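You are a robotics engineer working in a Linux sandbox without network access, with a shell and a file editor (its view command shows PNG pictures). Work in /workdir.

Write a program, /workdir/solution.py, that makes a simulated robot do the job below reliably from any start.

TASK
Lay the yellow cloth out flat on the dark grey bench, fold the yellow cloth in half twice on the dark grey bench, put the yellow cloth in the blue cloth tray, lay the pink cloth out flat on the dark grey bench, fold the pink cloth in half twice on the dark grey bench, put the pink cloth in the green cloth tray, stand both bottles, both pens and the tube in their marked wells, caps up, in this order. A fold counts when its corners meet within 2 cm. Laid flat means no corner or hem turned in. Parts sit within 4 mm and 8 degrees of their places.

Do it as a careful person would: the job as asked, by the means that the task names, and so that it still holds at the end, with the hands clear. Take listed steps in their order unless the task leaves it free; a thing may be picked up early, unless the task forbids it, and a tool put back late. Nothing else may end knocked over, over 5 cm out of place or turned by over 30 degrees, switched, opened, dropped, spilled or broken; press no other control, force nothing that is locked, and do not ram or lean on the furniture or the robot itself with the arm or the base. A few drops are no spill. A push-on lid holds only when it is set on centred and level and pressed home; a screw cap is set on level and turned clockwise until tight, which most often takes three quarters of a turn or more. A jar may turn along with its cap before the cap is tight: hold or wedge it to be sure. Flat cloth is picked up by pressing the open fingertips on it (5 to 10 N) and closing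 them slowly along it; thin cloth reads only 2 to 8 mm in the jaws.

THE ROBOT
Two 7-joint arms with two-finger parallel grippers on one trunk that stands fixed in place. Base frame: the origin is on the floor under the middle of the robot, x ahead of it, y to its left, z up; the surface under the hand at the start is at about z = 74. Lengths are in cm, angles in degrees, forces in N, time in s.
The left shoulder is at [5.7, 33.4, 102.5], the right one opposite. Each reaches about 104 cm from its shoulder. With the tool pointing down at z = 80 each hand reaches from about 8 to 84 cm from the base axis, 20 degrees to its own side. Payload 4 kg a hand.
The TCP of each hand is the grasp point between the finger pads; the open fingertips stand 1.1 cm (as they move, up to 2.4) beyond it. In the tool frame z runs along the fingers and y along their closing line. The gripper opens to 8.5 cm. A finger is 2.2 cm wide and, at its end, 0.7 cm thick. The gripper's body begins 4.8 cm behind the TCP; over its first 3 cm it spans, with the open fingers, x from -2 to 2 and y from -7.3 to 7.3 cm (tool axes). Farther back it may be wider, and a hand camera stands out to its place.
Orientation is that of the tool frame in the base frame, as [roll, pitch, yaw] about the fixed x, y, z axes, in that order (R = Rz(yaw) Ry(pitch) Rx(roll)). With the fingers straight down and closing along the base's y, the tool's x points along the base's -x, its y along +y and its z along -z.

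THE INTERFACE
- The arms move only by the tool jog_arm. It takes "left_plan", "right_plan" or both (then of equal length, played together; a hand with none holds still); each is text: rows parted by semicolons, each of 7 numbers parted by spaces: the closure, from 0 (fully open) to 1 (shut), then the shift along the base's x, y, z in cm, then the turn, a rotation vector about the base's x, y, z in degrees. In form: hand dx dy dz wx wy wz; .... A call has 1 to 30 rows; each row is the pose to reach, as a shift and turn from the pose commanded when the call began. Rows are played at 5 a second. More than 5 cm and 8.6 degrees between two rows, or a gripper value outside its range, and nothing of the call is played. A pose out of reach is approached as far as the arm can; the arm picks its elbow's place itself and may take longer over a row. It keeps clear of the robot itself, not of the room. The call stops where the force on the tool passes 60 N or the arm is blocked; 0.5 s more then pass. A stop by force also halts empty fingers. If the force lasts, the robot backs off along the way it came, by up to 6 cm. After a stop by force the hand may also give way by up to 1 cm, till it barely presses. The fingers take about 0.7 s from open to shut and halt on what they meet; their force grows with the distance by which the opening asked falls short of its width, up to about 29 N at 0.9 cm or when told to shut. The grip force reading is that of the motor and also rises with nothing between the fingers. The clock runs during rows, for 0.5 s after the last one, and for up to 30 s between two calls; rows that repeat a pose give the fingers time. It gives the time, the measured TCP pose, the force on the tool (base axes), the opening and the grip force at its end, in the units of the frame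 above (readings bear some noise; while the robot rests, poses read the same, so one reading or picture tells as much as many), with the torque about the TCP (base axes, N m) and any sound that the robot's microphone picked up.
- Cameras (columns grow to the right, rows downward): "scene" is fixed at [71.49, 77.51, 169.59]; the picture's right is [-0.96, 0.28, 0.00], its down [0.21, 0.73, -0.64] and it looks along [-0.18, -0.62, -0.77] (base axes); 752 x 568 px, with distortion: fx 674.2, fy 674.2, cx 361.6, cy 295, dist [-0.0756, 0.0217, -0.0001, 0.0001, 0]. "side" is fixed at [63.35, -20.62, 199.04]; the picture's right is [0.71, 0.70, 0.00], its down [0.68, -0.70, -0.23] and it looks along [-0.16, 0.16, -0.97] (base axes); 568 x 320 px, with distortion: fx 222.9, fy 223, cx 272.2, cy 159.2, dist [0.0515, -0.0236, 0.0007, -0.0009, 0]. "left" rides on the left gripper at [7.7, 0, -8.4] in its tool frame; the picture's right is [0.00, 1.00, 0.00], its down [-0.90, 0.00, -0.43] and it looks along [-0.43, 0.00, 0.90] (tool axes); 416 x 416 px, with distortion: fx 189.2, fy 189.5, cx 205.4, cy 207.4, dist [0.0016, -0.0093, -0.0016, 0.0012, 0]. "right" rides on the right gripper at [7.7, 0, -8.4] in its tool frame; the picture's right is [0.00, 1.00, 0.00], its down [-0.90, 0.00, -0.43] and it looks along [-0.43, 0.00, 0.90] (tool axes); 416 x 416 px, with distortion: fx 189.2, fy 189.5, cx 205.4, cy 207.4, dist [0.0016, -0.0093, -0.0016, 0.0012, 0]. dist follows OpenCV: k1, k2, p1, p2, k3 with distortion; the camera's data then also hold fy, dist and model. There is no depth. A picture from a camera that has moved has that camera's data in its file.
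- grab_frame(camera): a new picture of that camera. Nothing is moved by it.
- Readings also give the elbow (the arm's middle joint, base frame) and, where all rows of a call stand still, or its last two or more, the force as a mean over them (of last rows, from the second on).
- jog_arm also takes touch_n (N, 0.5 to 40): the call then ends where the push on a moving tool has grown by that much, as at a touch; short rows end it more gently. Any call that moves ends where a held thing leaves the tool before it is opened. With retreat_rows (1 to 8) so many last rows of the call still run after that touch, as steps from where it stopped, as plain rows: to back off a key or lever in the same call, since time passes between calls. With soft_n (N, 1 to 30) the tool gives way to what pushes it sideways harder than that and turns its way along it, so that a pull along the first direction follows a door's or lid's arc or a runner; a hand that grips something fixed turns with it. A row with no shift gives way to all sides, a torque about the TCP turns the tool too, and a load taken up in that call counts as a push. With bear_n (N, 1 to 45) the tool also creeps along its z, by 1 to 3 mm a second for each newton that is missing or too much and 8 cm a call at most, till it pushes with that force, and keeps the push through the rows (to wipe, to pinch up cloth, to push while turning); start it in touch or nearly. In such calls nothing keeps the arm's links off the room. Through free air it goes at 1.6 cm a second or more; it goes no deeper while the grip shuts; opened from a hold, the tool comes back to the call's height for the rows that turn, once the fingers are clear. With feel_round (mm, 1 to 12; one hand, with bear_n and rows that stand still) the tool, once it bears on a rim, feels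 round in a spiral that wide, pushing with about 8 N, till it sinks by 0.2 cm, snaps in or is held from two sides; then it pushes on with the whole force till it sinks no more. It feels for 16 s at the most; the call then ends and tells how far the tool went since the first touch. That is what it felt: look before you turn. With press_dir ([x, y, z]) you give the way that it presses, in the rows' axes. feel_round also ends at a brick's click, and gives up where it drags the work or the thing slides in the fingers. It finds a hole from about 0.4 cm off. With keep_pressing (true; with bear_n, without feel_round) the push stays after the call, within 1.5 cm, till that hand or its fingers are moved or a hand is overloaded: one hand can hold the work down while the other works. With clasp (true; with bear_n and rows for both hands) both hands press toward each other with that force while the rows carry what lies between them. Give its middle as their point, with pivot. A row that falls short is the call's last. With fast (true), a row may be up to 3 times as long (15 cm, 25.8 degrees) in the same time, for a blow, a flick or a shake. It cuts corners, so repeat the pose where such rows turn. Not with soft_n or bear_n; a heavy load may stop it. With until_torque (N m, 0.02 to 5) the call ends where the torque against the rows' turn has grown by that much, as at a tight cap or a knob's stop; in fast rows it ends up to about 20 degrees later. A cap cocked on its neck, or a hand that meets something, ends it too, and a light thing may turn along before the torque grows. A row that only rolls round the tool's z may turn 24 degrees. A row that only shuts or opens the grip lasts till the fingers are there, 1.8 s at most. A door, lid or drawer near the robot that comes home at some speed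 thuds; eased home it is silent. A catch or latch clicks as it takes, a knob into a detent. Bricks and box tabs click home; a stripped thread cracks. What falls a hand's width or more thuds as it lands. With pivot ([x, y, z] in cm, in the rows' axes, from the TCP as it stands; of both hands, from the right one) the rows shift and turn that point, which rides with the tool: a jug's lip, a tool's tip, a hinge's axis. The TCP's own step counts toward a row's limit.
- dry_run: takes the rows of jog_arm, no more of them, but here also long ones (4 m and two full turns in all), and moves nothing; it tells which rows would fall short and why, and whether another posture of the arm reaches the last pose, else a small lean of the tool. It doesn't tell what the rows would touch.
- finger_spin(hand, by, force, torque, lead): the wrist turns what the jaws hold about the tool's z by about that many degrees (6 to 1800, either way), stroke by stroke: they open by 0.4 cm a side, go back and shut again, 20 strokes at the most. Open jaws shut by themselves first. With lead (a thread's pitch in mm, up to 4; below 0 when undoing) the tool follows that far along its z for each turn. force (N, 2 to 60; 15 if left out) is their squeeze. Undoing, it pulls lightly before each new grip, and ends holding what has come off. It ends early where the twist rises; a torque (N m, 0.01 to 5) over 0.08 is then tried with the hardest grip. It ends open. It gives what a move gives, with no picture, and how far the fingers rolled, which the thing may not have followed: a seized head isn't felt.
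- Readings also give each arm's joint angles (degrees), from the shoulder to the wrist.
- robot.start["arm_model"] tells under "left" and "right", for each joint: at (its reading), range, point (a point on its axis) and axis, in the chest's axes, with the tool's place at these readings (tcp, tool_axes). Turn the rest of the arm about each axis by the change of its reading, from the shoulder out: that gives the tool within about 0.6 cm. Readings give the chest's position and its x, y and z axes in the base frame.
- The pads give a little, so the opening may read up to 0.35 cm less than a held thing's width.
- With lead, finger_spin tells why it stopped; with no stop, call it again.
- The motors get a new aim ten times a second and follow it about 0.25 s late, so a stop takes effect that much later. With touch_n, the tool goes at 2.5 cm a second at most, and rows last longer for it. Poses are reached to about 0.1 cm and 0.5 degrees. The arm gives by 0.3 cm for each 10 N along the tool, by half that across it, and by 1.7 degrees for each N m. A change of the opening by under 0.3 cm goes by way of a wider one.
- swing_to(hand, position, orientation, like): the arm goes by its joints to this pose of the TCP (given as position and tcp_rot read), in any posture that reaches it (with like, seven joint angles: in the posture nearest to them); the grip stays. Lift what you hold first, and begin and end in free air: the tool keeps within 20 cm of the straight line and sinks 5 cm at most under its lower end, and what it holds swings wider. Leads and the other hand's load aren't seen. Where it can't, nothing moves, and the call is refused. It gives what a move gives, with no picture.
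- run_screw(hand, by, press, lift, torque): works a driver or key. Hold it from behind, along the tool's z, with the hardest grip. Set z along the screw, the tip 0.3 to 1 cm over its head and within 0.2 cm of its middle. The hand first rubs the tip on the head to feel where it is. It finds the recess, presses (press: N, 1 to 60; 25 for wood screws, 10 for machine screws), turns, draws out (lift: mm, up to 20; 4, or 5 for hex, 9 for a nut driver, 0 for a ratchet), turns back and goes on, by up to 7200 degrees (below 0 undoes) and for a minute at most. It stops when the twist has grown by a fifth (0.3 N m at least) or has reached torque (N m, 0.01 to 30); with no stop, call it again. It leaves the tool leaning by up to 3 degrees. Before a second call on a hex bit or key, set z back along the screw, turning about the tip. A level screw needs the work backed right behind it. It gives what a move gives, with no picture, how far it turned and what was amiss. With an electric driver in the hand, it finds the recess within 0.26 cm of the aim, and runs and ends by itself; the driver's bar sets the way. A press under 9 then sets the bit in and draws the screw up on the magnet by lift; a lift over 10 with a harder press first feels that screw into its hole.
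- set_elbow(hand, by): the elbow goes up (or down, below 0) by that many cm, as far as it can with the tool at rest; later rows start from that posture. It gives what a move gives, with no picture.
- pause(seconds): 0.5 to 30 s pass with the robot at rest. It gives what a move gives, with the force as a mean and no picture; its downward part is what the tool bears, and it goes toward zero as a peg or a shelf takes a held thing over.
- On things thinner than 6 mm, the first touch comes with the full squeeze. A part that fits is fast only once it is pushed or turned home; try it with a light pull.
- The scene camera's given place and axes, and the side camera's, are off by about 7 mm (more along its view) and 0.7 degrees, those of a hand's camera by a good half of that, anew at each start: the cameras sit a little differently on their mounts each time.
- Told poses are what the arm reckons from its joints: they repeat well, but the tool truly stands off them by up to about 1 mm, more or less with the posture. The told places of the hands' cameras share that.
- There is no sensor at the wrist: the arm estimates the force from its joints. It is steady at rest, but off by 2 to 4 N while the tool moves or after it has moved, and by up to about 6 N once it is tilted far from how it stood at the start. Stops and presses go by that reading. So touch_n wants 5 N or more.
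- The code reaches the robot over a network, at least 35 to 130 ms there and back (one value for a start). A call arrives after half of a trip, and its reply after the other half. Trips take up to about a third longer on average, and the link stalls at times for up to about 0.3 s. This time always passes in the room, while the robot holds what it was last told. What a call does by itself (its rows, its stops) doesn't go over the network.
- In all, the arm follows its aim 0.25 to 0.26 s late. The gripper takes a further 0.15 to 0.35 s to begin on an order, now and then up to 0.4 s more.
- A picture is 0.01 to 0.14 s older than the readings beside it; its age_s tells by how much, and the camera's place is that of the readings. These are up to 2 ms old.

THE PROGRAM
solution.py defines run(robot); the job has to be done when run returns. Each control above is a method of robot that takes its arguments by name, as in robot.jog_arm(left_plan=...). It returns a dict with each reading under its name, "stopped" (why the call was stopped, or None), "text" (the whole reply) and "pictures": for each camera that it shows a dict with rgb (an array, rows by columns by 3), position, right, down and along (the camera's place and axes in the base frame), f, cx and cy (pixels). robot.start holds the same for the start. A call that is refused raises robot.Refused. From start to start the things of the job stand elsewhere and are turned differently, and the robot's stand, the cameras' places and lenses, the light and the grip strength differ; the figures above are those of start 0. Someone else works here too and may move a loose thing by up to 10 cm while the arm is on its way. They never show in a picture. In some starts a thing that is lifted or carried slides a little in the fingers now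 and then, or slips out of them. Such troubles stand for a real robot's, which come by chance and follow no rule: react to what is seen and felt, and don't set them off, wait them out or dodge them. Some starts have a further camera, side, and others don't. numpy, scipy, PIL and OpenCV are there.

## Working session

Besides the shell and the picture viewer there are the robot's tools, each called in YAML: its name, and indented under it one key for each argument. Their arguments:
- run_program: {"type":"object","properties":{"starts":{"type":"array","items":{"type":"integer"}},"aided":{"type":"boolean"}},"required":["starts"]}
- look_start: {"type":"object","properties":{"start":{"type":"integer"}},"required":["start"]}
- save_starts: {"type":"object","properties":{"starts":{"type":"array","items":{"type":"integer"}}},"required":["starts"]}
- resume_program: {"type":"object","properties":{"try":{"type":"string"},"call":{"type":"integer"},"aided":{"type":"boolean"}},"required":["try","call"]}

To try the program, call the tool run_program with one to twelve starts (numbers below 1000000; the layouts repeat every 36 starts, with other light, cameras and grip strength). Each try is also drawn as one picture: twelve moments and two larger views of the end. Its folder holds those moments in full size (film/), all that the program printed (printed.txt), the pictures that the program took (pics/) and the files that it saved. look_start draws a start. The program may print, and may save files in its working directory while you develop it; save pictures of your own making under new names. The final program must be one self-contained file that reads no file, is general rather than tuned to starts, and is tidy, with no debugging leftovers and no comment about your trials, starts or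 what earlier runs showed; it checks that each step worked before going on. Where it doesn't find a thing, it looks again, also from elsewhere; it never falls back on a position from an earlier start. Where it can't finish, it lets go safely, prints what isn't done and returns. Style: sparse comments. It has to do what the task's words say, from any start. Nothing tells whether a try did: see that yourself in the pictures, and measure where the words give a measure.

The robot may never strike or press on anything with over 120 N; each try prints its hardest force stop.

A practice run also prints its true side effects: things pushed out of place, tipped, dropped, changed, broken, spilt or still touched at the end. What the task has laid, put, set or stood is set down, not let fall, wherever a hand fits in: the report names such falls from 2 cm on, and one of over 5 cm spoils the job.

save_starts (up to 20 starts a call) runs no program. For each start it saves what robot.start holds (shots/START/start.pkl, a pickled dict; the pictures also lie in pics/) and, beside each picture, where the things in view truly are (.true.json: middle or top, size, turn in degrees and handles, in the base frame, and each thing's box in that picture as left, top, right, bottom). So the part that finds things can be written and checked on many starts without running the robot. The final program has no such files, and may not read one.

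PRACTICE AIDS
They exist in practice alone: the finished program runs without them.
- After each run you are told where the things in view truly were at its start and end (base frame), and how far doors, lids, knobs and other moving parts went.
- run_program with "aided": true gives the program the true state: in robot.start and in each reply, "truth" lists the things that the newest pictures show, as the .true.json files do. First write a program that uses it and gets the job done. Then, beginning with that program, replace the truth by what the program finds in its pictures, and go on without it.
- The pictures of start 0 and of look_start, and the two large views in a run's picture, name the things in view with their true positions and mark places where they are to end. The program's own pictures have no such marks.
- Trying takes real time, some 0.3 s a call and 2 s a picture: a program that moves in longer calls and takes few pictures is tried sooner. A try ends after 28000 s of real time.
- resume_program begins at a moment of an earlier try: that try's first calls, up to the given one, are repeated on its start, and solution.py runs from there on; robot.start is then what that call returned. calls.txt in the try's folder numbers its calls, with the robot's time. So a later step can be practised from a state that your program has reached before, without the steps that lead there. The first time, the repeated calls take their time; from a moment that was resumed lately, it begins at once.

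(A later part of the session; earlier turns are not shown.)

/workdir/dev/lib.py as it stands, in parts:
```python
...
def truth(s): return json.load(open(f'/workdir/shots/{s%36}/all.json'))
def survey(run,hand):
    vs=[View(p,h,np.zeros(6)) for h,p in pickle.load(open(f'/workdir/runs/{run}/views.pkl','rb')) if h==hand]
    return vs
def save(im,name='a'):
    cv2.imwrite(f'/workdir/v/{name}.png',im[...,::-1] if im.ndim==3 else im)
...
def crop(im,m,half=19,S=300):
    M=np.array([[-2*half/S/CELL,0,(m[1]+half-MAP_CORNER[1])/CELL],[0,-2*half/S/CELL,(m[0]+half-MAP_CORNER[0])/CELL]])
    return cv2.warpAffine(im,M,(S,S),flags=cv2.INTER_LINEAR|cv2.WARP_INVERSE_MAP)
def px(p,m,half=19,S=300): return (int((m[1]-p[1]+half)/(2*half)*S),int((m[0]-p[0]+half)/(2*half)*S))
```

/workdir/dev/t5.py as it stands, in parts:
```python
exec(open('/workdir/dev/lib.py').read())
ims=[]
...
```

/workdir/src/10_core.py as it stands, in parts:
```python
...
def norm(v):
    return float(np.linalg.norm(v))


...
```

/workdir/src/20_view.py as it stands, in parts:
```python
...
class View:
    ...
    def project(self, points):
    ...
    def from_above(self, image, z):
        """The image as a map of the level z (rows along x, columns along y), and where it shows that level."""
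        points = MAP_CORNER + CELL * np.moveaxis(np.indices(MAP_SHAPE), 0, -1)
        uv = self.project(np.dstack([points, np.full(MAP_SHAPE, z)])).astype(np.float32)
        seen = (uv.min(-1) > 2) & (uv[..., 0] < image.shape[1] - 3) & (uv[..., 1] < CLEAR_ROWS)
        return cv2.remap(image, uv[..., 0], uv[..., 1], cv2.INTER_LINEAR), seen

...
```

```bash
cd /workdir; cat src/40_cloth.py src/80_job.py dev/x3.py dev/x1.py dev/build.py
```

```text
# ---------------------------------------------------------------- cloth handling

PINCH = 6.0
YAWS = (-12, 258)
HIGH = BENCH + 13
Spot = namedtuple("Spot", "xy closings")


def tip_length(width):
    return float(np.interp(width, [0, 3.2, 5, 6, JAW], [2.57, 2.5, 2.25, 2.05, 1.2]))


def touching(xy, yaw, lean, width, level=BENCH):
    """The pose whose fingertips just touch the level at xy."""
    angle = math.radians(norm(lean))
    tip = tip_length(width)
    z = level + tip * math.cos(angle) + 1.1 * math.sin(angle)
    return pose(at(xy - tip * math.sin(angle) * unit(lean), z), yaw, lean, closure(width))


def yaw_range(hand):
    return sorted(SIDE[hand] * y for y in YAWS)


def yaws_for(hand, closing):
    low, high = yaw_range(hand)
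    return np.arange(low + (bearing(closing) - 90 - low) % 180, high, 180)


class Cloths:
    """Flattening and folding in the free part of the bench beside the trays."""

    def __init__(self, rig, near, line, obstacles):
        self.rig, self.near, self.line, self.obstacles = rig, near, line, obstacles
        self.centre = np.array([near + 18, line])

    def observe(self, colour, hands=HANDS, around=None, z=BENCH + 0.2):
        around = self.centre if around is None else around
        for attempt in range(4):
            shift = np.array([(0, 0), (0, 0), (14, 0), (-8, 8)][attempt])
            goals = {}
            for h in hands:
                yaw = self.rig.pose(h).yaw if attempt == 0 else 180 * SIDE[h]
                offset = [0, 12.5 * SIDE[h]] if len(hands) == 2 else [0, 9 * SIDE[h]]
                goals[h] = reaching(h, pose(at(around + shift + offset, BENCH + 33), yaw))
            self.rig.travel(goals)
            try:
                patch = Patch([self.rig.look(h) for h in hands], colour, z)
            except Trouble:
                continue
            self.report(patch, colour)  #D
            if patch.whole or attempt == 3:
                return patch
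            around = patch.middle if attempt < 2 else around
        raise Trouble(f"the {colour} cloth was not found")

    def report(self, patch, colour):  #D
        t = self.rig.thing(colour + " cloth")  #D
        c = np.array(t["own_corners"]) if t else np.zeros((4, 3))  #D
        log("SEEN", colour, "area %.0f" % patch.area, "sides", patch.sides, "dent", patch.dent, "whole", patch.whole, "flat", patch.flat, "TRUE open", t and t["lies_open"], "top", t and t["top_z"], "sides", np.linalg.norm(c - np.roll(c, -1, 0), axis=1), c.tolist())  #D
        pickle.dump((self.rig.calls, colour, patch.rim, c), open("seen.pkl", "ab"))  #D

    def pinch_options(self, hand, spot):
        """Ways to put the open fingertips on a spot, with what each costs."""
        options = []
        for rank, closing in enumerate(spot.closings):
            for yaw in yaws_for(hand, closing):
                for lean in (0, 8, -8, 16, -16, 24, -24, 32, -32):
                    q = touching(spot.xy, yaw, lean * across(closing), PINCH)
                    if in_reach(hand, q) and in_reach(hand, q.shifted([0, 0, 5])) and gap(q.spheres(), self.obstacles) > 0.7:
                        cost = rank + abs(lean) / 14 + abs(yaw - 146 * SIDE[hand]) / 110
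                        options.append((cost, q))
        return sorted(options, key=lambda option: option[0])

    def pair_plan(self, spots, held=()):
        """The cheapest poses for both hands that stay clear of each other, also once their line is turned across the bench."""
        turn = wrap(90 - bearing(spots["left"].xy - spots["right"].xy))
        options = {h: self.pinch_options(h, spots[h]) for h in HANDS if h not in held}
        for h in held:
            q = self.rig.pose(h)
            options[h] = [(abs(twist) / 60, q.but(yaw=q.yaw + twist)) for twist in range(-120, 121, 30)
                          if yaw_range(h)[0] <= q.yaw + twist <= yaw_range(h)[1]]
        pairs = [(a + b, {"left": p, "right": q}) for a, p in options["left"] for b, q in options["right"]]
        for cost, plan in sorted(pairs, key=lambda pair: pair[0]):
            if abs(turn) < 115 and all(gap(*(q.spheres() for q in self.turned(plan, part * turn).values())) > 0.8 for part in (0, 0.5, 1)):
                return cost + abs(turn) / 90, plan
        return math.inf, None

    @staticmethod
    def turned(poses, angle, middle=None):
        """The hands turned as one about their middle, and moved to another."""
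        own = np.mean([q.p for q in poses.values()], axis=0)
        spin = Rotation.from_euler("z", angle, degrees=True).as_matrix()
        return {h: q.but(p=(own if middle is None else middle) + spin @ ((q.p - own) * [1, 1, 0]), lean=spin[:2, :2] @ q.lean,
                         yaw=float(np.clip(q.yaw + angle, *yaw_range(h)))) for h, q in poses.items()}

    def pinch(self, plan, pile=0.0):
        """Presses the open fingertips on the cloth and draws them shut; tells which hands hold it."""
        rig = self.rig
        rig.travel({h: reaching(h, q.but(p=at(q.p, HIGH))) for h, q in plan.items()})
        rig.move({h: [q.shifted([0, 0, 4]), q.shifted([0, 0, 0.7 + pile])] for h, q in plan.items()})
        press = {"bear_n": 8, "press_dir": [0, 0, -1]}
        rig.play({h: [rig.pose(h)] * int(6 + 3 * pile) for h in plan}, **press)
        grips = [*np.linspace(closure(PINCH), 0.985, 10)[1:], 0.948, 1.0]
        rig.play({h: [rig.pose(h).but(grip=g) for g in grips] for h in plan}, **press)
        weak = [h for h in plan if self.holds(h) and rig.now[h + "_grip_force"] < 14]
        if weak:
            rig.play({h: [rig.pose(h).but(grip=g) for g in (0.948, 1.0, 1.0)] for h in weak})
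        return [h for h in plan if self.holds(h)]

    def holds(self, hand):
        return self.rig.grip[hand] > 0.9 and self.rig.width(hand) > 0.06

    def carry(self, ways, step=3.0, **options):
        """Moves hands that hold the cloth; tells whether they all still do."""
        stopped = self.rig.move({h: [reaching(h, q) for q in way] for h, way in ways.items()}, step=step, **options)
        return not stopped and all(self.holds(h) for h in ways)

    def drop(self, hands):
        """Lowers what the hands hold, lets go and rises."""
        rig = self.rig
        low = {h: rig.pose(h).but(p=at(rig.pose(h).p, BENCH + 6)) for h in hands if self.holds(h) and rig.pose(h).p[2] > BENCH + 8}
        if low:
            rig.move({h: reaching(h, q) for h, q in low.items()})
        rig.play({h: [rig.pose(h).but(grip=closure(4))] * 2 for h in hands})
        rig.move({h: reaching(h, rig.pose(h).but(p=at(rig.pose(h).p, max(HIGH, rig.pose(h).p[2])))) for h in hands})

    def trail(self, hand, patch, start, end):
        """Lifts the cloth by one hand and lays it down from start to end, so that a corner trails."""
        tips = [patch.tips[i] for i in patch.points] or patch.tips[::20]
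        choices = [(cost + 12 * tip.fill + 12 * patch.roughness(spot.xy), q) for tip in tips
                   for spot in [self.spot_at(tip)] for cost, q in self.pinch_options(hand, spot)[:1]]
        if not choices:
            raise Trouble("the cloth is out of reach")
        plan = min(choices, key=lambda choice: choice[0] + np.random.uniform(0, 0.5))[1]
        self.rig.travel({OTHER[hand]: resting(OTHER[hand])})
        laid = False
        if self.pinch({hand: plan}, pile=1.0):
            q = self.rig.pose(hand).but(lean=(0, 0))
            inside = np.clip(patch.middle, [self.near + 4, self.line - 10], [200, self.line + 8])
            way = [q.but(p=at(patch.middle, BENCH + 16)), q.but(p=at(inside, BENCH + 37))]
            way += [q.but(p=at(start, BENCH + 37)), q.but(p=at(end, BENCH + 6.5))]
            laid = self.carry({hand: way}, step=3.5)
        self.drop([hand])
        return laid

    @staticmethod
    def spot_at(tip):
        """Where and how to pinch at a rim point: a sharp tip stays clear of the jaws, a plain edge is pinched along itself."""
        turns = [heading(bearing(tip.inward) + a) for a in (0, 25, -25, 90, 65, -65)]
        if tip.fill < 0.38:
            return Spot(tip.xy + 4.9 * tip.inward, turns[:4])
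        return Spot(tip.xy + 2.0 * tip.inward, turns[3:])

    def lay(self, patch, careful):
        """Hangs the cloth between both hands, draws it taut and lays it down along x; gives that way, or 0 if it slipped."""
        rig = self.rig
        poses = {h: rig.pose(h) for h in HANDS}
        middle = (poses["left"].p + poses["right"].p)[:2] / 2
        span = (poses["left"].p - poses["right"].p)[:2]
        turn = wrap(90 - bearing(span))
        bulk = float((patch.middle - middle) @ across(unit(span)))
        way = 1 if bulk > 0 else -1
        top = BENCH + (27.5 if careful else 32)
        start = at(self.centre - [way * (21 if careful else 19), 0], top)
        peeled = at(middle + 0.8 * bulk * across(unit(span)), BENCH + 14)
        stages = [self.turned(poses, 0, peeled)]
        parts = np.linspace(0, 1, 2 + int(abs(turn) / 25))[1:]
        stages += [self.turned(poses, part * turn, at(peeled + part * (start - peeled), peeled[2] + part ** 0.5 * (top - peeled[2]))) for part in parts]
        if not self.carry({h: [stage[h] for stage in stages] for h in HANDS}, step=3.5):
            return 0
        room = (CLOTH - 2 if careful else 35) - norm(span)
        rig.move({h: rig.pose(h).shifted([0, SIDE[h] * max(room, 1) / 2, 0]) for h in HANDS}, step=0.5, touch_n=5)
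        half = min(norm(rig.pose("left").p - rig.pose("right").p) / 2 - 0.25, 15.5)
        log("lay careful", careful, "way", way, "turn", turn, "span", norm(span), "taut", norm(rig.pose("left").p - rig.pose("right").p))  #D
        path = [(0, top), (1.25 * (top - BENCH - 6), BENCH + 6), (34.5, BENCH + 6)] if careful else [(0, top), (26, BENCH + 6.5), (31, BENCH + 6.5)]
        ways = {h: [stages[-1][h].but(p=[start[0] + way * d, self.line + SIDE[h] * half, z]) for d, z in path] for h in HANDS}
        if not careful:
            return way * self.carry(ways)
        for h in HANDS:
            ways[h][-1] = ways[h][-1].but(lean=(0, 0))
            ways[h].append(ways[h][-1].shifted([-3.5 * way, 0, -3.1]))
        if not self.carry(ways):
            return 0
        press = {"bear_n": 5, "press_dir": [0, 0, -1]}
        rig.play({h: [rig.pose(h)] * 3 for h in HANDS}, **press)
        rig.play({h: [rig.pose(h).shifted([5.5 * way * part, 0, 0]).but(grip=1 - part * (1 - closure(PINCH))) for part in np.linspace(0, 1, 9)[1:]] for h in HANDS}, **press)
        rig.move({h: reaching(h, rig.pose(h).shifted([0, 0, 6])) for h in HANDS})
        return way

    def best_pair(self, candidates):
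        """The plan for the cheapest of (cost, spot, spot) that the hands can do."""
        best = math.inf, None
        for cost, a, b in sorted(candidates, key=lambda c: c[0])[:12]:
            for spots in ({"left": a, "right": b}, {"left": b, "right": a}):
                if cost < best[0]:
                    effort, plan = self.pair_plan(spots)
                    if cost + effort / 2 < best[0]:
                        best = cost + effort / 2, (plan, spots)
        return best[1] or (None, None)

    def hem_plan(self, patch, trailing):
        candidates = []
        for a, b, stray in patch.hems():
            along = unit(b.xy - a.xy)
            inward = across(along) * np.sign(across(along) @ (patch.middle - a.xy))
            spots = [Spot(t.xy + 3.9 * inward + 1.8 * side * along, [inward]) for t, side in ((a, 1), (b, -1))]
            rough = sum(patch.roughness(s.xy) for s in spots)
            if inward @ trailing < 0.5:
                candidates.append((stray + 15 * rough + 1.5 * inward @ trailing, *spots))
        return self.best_pair(candidates)[0]

    def flatten(self, colour, trailing):
        """Lays the cloth down by its best two corners, again and again, till its outline is the full square."""
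        rig = self.rig
        for round_ in range(12):
            patch = self.observe(colour)
            if patch.flat:
                return patch
            plan = self.hem_plan(patch, trailing)
            careful, keeper = plan is not None, None
            if not careful:
                tips = [patch.tips[i] for i in patch.points]
                first = max(tips or patch.tips, key=lambda t: t.xy @ trailing - 25 * t.fill)
                anchor = self.spot_at(first)
                candidates = []
                for tip in tips + patch.tips[::12]:
                    spot = self.spot_at(tip)
                    apart = norm(tip.xy - first.xy)
                    if norm(spot.xy - anchor.xy) > 13:
                        cost = 14 * tip.fill + 15 * patch.roughness(spot.xy) + max(0, 21 - apart, apart - 30) * 0.4
                        candidates.append((cost + 0.08 * (first.xy - tip.xy) @ trailing + np.random.uniform(0, 0.4), anchor, spot))
                plan, spots = self.best_pair(candidates)
                keeper = plan and next(h for h in HANDS if spots[h] is anchor)
            log("ROUND", round_, "careful", careful, "keeper", keeper, plan and [q.p for q in plan.values()])  #D
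            if plan is None:
                self.trail("left", patch, (self.near + 10, self.line - 13), (self.near + 10, self.line + 16))
                trailing = np.array([0, -1])
                continue
            way = self.lay(patch, careful) if len(self.pinch(plan, pile=0 if careful else 0.5)) == 2 else 0
            if way and not careful:
                way = self.regrip(colour, keeper, np.array([-way, 0])) or way
            trailing = np.array([-way, 0]) if way else trailing
            if any(rig.grip[h] > 0.9 for h in HANDS):
                self.drop(HANDS)
        raise Trouble(f"the {colour} cloth would not lie flat")

    def regrip(self, colour, keeper, trailing):
        """While one hand keeps its corner, the other takes the one that trails farthest, which is its neighbour."""
        rig, free = self.rig, OTHER[keeper]
        self.drop([free])
        held = rig.pose(keeper).p[:2]
        goal = pose(at(self.centre + [0, 8 * SIDE[free]] + 5 * trailing, BENCH + 33), rig.pose(free).yaw)
        while gap(goal.spheres(), rig.pose(keeper).spheres()) < 2:
            goal = goal.shifted([0, 2 * SIDE[free], 0])
        rig.travel({free: reaching(free, goal)})
        patch = Patch([rig.look(free)], colour)
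        self.report(patch, colour)  #D
        if self.hem_plan(patch, trailing) is not None or not patch.points:
            return 0
        tip = max((patch.tips[i] for i in patch.points), key=lambda t: t.xy @ trailing - 25 * t.fill)
        plan = self.pair_plan({keeper: Spot(held, []), free: self.spot_at(tip)}, held=[keeper])[1]
        log("REGRIP", keeper, tip.xy, tip.fill, plan and [q.p for q in plan.values()])  #D
        if plan is None:
            return 0
        rig.move({keeper: plan[keeper]})
        return self.lay(patch, False) if self.pinch({free: plan[free]}, pile=0.5) else 0


# ---------------------------------------------------------------- the job

def survey(rig):
    """Looks over the bench with both hands and calibrates their cameras on the way."""
    views = [View(rig.robot.start["pictures"][h], h, rig.mount[h]) for h in HANDS if h in rig.robot.start["pictures"]]
    for x, y, yaw, lean in ((42, 14, 60, 0), (57, 22, 160, 20), (44, 36, 235, 0)):
        rig.travel({h: reaching(h, pose([x, y * SIDE[h], BENCH + 32], yaw * SIDE[h], (lean, 0))) for h in HANDS})
        views += [rig.look(h) for h in HANDS]
    for h in HANDS:
        rig.mount[h] = calibrate([v for v in views if v.hand == h])
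    pickle.dump([(v.hand, v.picture) for v in views], open("views.pkl", "wb"))  #D
    return views


def find_tray(views, colour):
    """Corners of the tray's rim."""
    shade = blend(views, [v.shade(colour) for v in views], BENCH + 2.5)[0]
    for mask in itertools.islice(blobs(shade > 0), 4):
        box = cv2.minAreaRect((MAP_CORNER + CELL * outline(mask)).astype(np.float32))
        if 18 < min(box[1]) and max(box[1]) < 22.5:
            return cv2.boxPoints(box).astype(float)
    raise Trouble(f"the {colour} tray was not found")

def run(robot):
    np.random.seed(0)
    rig = Rig(robot)
    views = survey(rig)
    trays = np.concatenate([find_tray(views, c) for c in ("blue", "green")])
    near, line = max(28, trays[:, 0].min()), trays[:, 1].max() + 17.5
    obs = []
    for n in ("alcohol bottle", "cleaner bottle", "swab tube"):
        t = rig.thing(n)
        if t: obs += [[*t["centre"][:2], z, 1.8] for z in (76, 79, 82)]
    log("zone", near, line)
    c = Cloths(rig, near, line, np.array(obs))
    c.trail("left", Patch(views, "yellow", 75), (near + 10, line - 13), (near + 10, line + 16))
    c.trail("right", Patch(views, "pink", 75), (near + 46, line + 8), (near + 46, line - 12))
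    try:
        c.flatten("yellow", np.array([0, -1]))
        print("flat at", rig.calls)
    except Trouble as e:
        print(e)
def touch_z(width, lean=0):
    tip = float(np.interp(width, [0, 3.2, 5, 6, 8.5], [2.57, 2.5, 2.25, 2.05, 1.2]))
    return BENCH + tip * math.cos(math.radians(lean)) + 1.1 * math.sin(math.radians(lean))

def pinch(rig, spec, width=6.0, n=8, rows=9, up=0.6):
    g = closure(width)
    ways = {}
    for h, (xy, yaw, lean) in spec.items():
        z = touch_z(width, norm(lean)) + up
        ways[h] = [pose(at(xy, z + 5), yaw, lean, g), pose(at(xy, z), yaw, lean, g)]
    rig.move(ways)
    rig.play({h: [rig.pose(h)] * 5 for h in spec}, bear_n=n, press_dir=[0, 0, -1])
    gs = list(np.linspace(g, 0.985, rows + 1)[1:]) + [0.948, 1.0]
    rig.play({h: [rig.pose(h).but(grip=x) for x in gs] for h in spec}, bear_n=n, press_dir=[0, 0, -1])

def show(rig, cam="scene"):
    rig.call("grab_frame", camera=cam)
    t = rig.thing("yellow cloth")
    log("TRUE", t["own_corners"], t["lies_open"], t["top_z"])

def both(rig, path, **kw):
    q = {h: rig.pose(h) for h in HANDS}
    rig.move({h: [q[h].but(p=at(q[h].p[:2] + [dx, dy], z)) for dx, dy, z in path] for h in HANDS}, **kw)

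def run(robot):
    rig = Rig(robot)
    y = -2.3
    rig.move({"left": pose([58, 8, 95], 180, (-15, 0)), "right": pose([42, -14, 95], 0, (15, 0))})
    pinch(rig, {"left": ([56, y], 180, (-15, 0)), "right": ([45.6, y], 0, (15, 0))}, width=6.0, up=0.9)
    both(rig, [(0, 0, 91)], step=2.5, hold=2)
    show(rig)
    both(rig, [(0, -2, 91), (0, 10, 79.3), (0, 14, 77.6)], step=2)
    show(rig)
    rig.move({h: rig.pose(h).but(grip=0.65) for h in HANDS}, hold=2)
    both(rig, [(0, 2, 80.5), (0, 2, 86)])
    rig.move({"left": pose([50, 5, 100], 180), "right": pose([38, -22, 95], -20)})
    show(rig, "left")
import sys,glob,re
# build.py [final] [extra files...] -> solution.py
args=sys.argv[1:]
final='final' in args
extra=[a for a in args if a!='final']
txt=''.join(open(f).read() for f in sorted(glob.glob('/workdir/src/*.py')))
for f in extra: txt+='\n'+open(f).read()
if final:
    txt=''.join(l for l in txt.splitlines(True) if not l.rstrip().endswith('#D'))
    txt=re.sub(r'\n{4,}','\n\n\n',txt).rstrip()+'\n'
compile(txt,'solution.py','exec')
open('/workdir/solution.py','w').write(txt)
```

```bash
cd /workdir; cat dev/lib.py; cat dev/sv.py; ls runs
```

```text
import sys,glob,json,pickle,os,numpy as np,cv2
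os.chdir('/workdir/v')
exec(''.join(open(f).read() for f in sorted(glob.glob('/workdir/src/*.py'))))
def log(*a): print(*[np.round(x, 2).tolist() if isinstance(x, (np.ndarray, float)) else x for x in a])
def loadpic(f):
    p=json.load(open(f[:-4]+'.json')); p['rgb']=np.ascontiguousarray(cv2.imread(f)[...,::-1]); return p
def truth(s): return json.load(open(f'/workdir/shots/{s%36}/all.json'))
def survey(run,hand):
    vs=[View(p,h,np.zeros(6)) for h,p in pickle.load(open(f'/workdir/runs/{run}/views.pkl','rb')) if h==hand]
    return vs
def save(im,name='a'):
    cv2.imwrite(f'/workdir/v/{name}.png',im[...,::-1] if im.ndim==3 else im)
def states(run):
    """(call, colour, views, true corners) for each SEEN of a run"""
    run=glob.glob('/workdir/runs/'+run)[0]
    f=open(run+'/seen.pkl','rb'); seen=[]
    while True:
        try: seen.append(pickle.load(f))
        except EOFError: break
    L=open(run+'/log.txt').read().splitlines()
    mounts=dict(zip(HANDS,[np.array(eval(l[6:l.index(']')+1])) for l in L if l.startswith('mount')]))
    grabs=[int(l.split()[0][1:]) for l in L if l.startswith('#') and ' grab ' in l]
    fs=sorted(glob.glob(run+'/pics/*.png'),key=lambda f:int(os.path.basename(f).split('_')[0])); fs=fs[len(fs)-len(grabs):]
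    out={}
    for n,col,rim,c in seen:
        vs=[]
        for k in (n-1,n):
            if k in grabs:
                f=fs[grabs.index(k)]; h=f.split('_')[-1][:-4]
                if h in HANDS: vs.append(View(loadpic(f),h,mounts.get(h,np.zeros(6))))
        out[n]=(col,vs,c)
    return out
def crop(im,m,half=19,S=300):
    M=np.array([[-2*half/S/CELL,0,(m[1]+half-MAP_CORNER[1])/CELL],[0,-2*half/S/CELL,(m[0]+half-MAP_CORNER[0])/CELL]])
    return cv2.warpAffine(im,M,(S,S),flags=cv2.INTER_LINEAR|cv2.WARP_INVERSE_MAP)
def px(p,m,half=19,S=300): return (int((m[1]-p[1]+half)/(2*half)*S),int((m[0]-p[0]+half)/(2*half)*S))
# sv.py RUN [size] [slice]: ortho pictures at each SEEN, true corners marked
import sys,glob,pickle,cv2,numpy as np,os
sys.path.insert(0,'/workdir/dev')
from vw import *
S=int(sys.argv[2]) if len(sys.argv)>2 else 220
rows=[]
for name in sys.argv[1].split(','):
    run=glob.glob('/workdir/runs/'+name)[0] if '_' in name else glob.glob('/workdir/runs/'+name+'*')[0]
    f=open(run+'/seen.pkl','rb'); seen=[]
    while True:
        try: seen.append(pickle.load(f))
        except EOFError: break
    seen=eval('seen['+(sys.argv[3] if len(sys.argv)>3 else ':')+']')
    fs=sorted(glob.glob(run+'/pics/*.png'),key=lambda f:int(os.path.basename(f).split('_')[0]))
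    grabs=[int(l.split()[0][1:]) for l in open(run+'/log.txt') if l.startswith('#') and ' grab ' in l]
    fs=fs[len(fs)-len(grabs):]
    ims=[]
    for n,col,rim,c in seen:
        m=(rim.min(0)+rim.max(0))/2; half=max(19,np.ptp(rim,axis=0).max()/2+1)
        im=tile(fs[grabs.index(n)],m[0],m[1],half,S,run)
        im[-16:,:90]=0; cv2.putText(im,'#%d'%n,(3,S-4),0,.45,(0,255,255))
        for k,p in enumerate(c):
            cv2.putText(im,str(k),(int((m[1]-p[1]+half)/(2*half)*S)-3,int((m[0]-p[0]+half)/(2*half)*S)+4),0,.35,(0,0,255))
        ims.append(im)
    cols=max(1,1560//S); ims+=[ims[0]*0]*(-len(ims)%cols)
    rows+=[np.hstack(ims[i:i+cols]) for i in range(0,len(ims),cols)]
cv2.imwrite('/workdir/v/a.png',np.vstack(rows))
002_start1
004_start0
005_start0
005_start1
005_start18
005_start22
006_start1
006_start4
007_start1
008_start1
009_start1
010_start1
011_start1
012_start1
013_start1
014_start1
015_start1
016_start1
017_start1
018_start1
019_start1
020_start1
021_start1
022_start1
023_start1
024_start1
025_start1
026_start1
027_start1
028_start1
029_start1
030_start1
031_start1
032_start1
033_start1
034_start0
034_start12
034_start18
034_start22
034_start3
034_start7
035_start14
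035_start29
035_start4
035_start5
```

```bash
cd /workdir; cat > dev/t6.py <<'E'
exec(open('/workdir/dev/lib.py').read())
ims=[]
for run in ['035_start4','035_start5','035_start14','035_start29']:
    s=int(run.split('start')[1]); T=truth(s)
    T=T['things'] if isinstance(T,dict) and 'things' in T else T
    vs=survey(run,'left')+survey(run,'right')
    row=[]
    for col in ('yellow','pink'):
        t=[x for x in (T.values() if isinstance(T,dict) else T) if x['name']==col+' cloth'][0]
        print(run,col,t['centre'],t.get('top_z'),t.get('own_corners'))
        c=np.array(t['centre'][:3],float)
        sc=[(np.linalg.norm(v.project(c)-[205,140])+3*np.linalg.norm(v.place[:2]-c[:2]),i) for i,v in enumerate(vs)]
        for _,i in sorted(sc)[:2]:
            im,seen=vs[i].from_above(vs[i].rgb,76.5)
            im=crop(im,c,14,380)
            for k,p in enumerate(t['own_corners']): cv2.putText(im,'%d:%.0f'%(k,p[2]-74),px(p,c,14,380),0,.45,(0,0,255))
            row.append(im)
    ims.append(np.hstack(row))
save(np.vstack(ims))
E
python3 dev/t6.py
```

```text
035_start4 yellow [62.1, 10.7, 75.9] 79.6 [[54.1, 14.6, 74.1], [54.3, 6.1, 74.1], [70.7, 10.0, 74.1], [62.2, 18.2, 74.3]]
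035_start4 pink [69.4, -9.5, 75.8] 79.9 [[59.9, -13.2, 74.1], [67.1, -10.2, 74.1], [81.9, -12.4, 74.1], [66.7, -13.5, 77.4]]
035_start5 yellow [56.5, 6.1, 75.9] 79.5 [[48.1, 11.0, 74.1], [52.8, 3.3, 74.1], [64.8, 7.2, 74.1], [57.0, 13.1, 74.4]]
035_start5 pink [59.5, -12.9, 75.6] 79.0 [[49.5, -17.2, 74.1], [56.6, -14.5, 74.1], [69.3, -20.6, 74.1], [59.6, -17.4, 75.1]]
035_start14 yellow [65.8, 1.6, 76.2] 80.4 [[58.0, 3.4, 74.1], [57.9, -3.9, 75.9], [74.0, 4.2, 74.1], [64.3, 8.7, 75.5]]
035_start14 pink [59.2, -22.8, 75.7] 79.2 [[50.9, -27.9, 74.1], [57.3, -25.2, 74.1], [68.0, -30.5, 74.2], [59.1, -28.5, 76.1]]
035_start29 yellow [73.0, 18.5, 75.8] 80.1 [[64.5, 23.2, 74.1], [67.2, 13.7, 74.2], [79.7, 17.1, 74.1], [75.3, 26.6, 74.3]]
035_start29 pink [69.1, -3.2, 75.8] 79.7 [[59.3, -6.3, 74.1], [66.7, -3.4, 74.1], [81.8, -9.8, 74.1], [67.9, -5.3, 76.1]]
```

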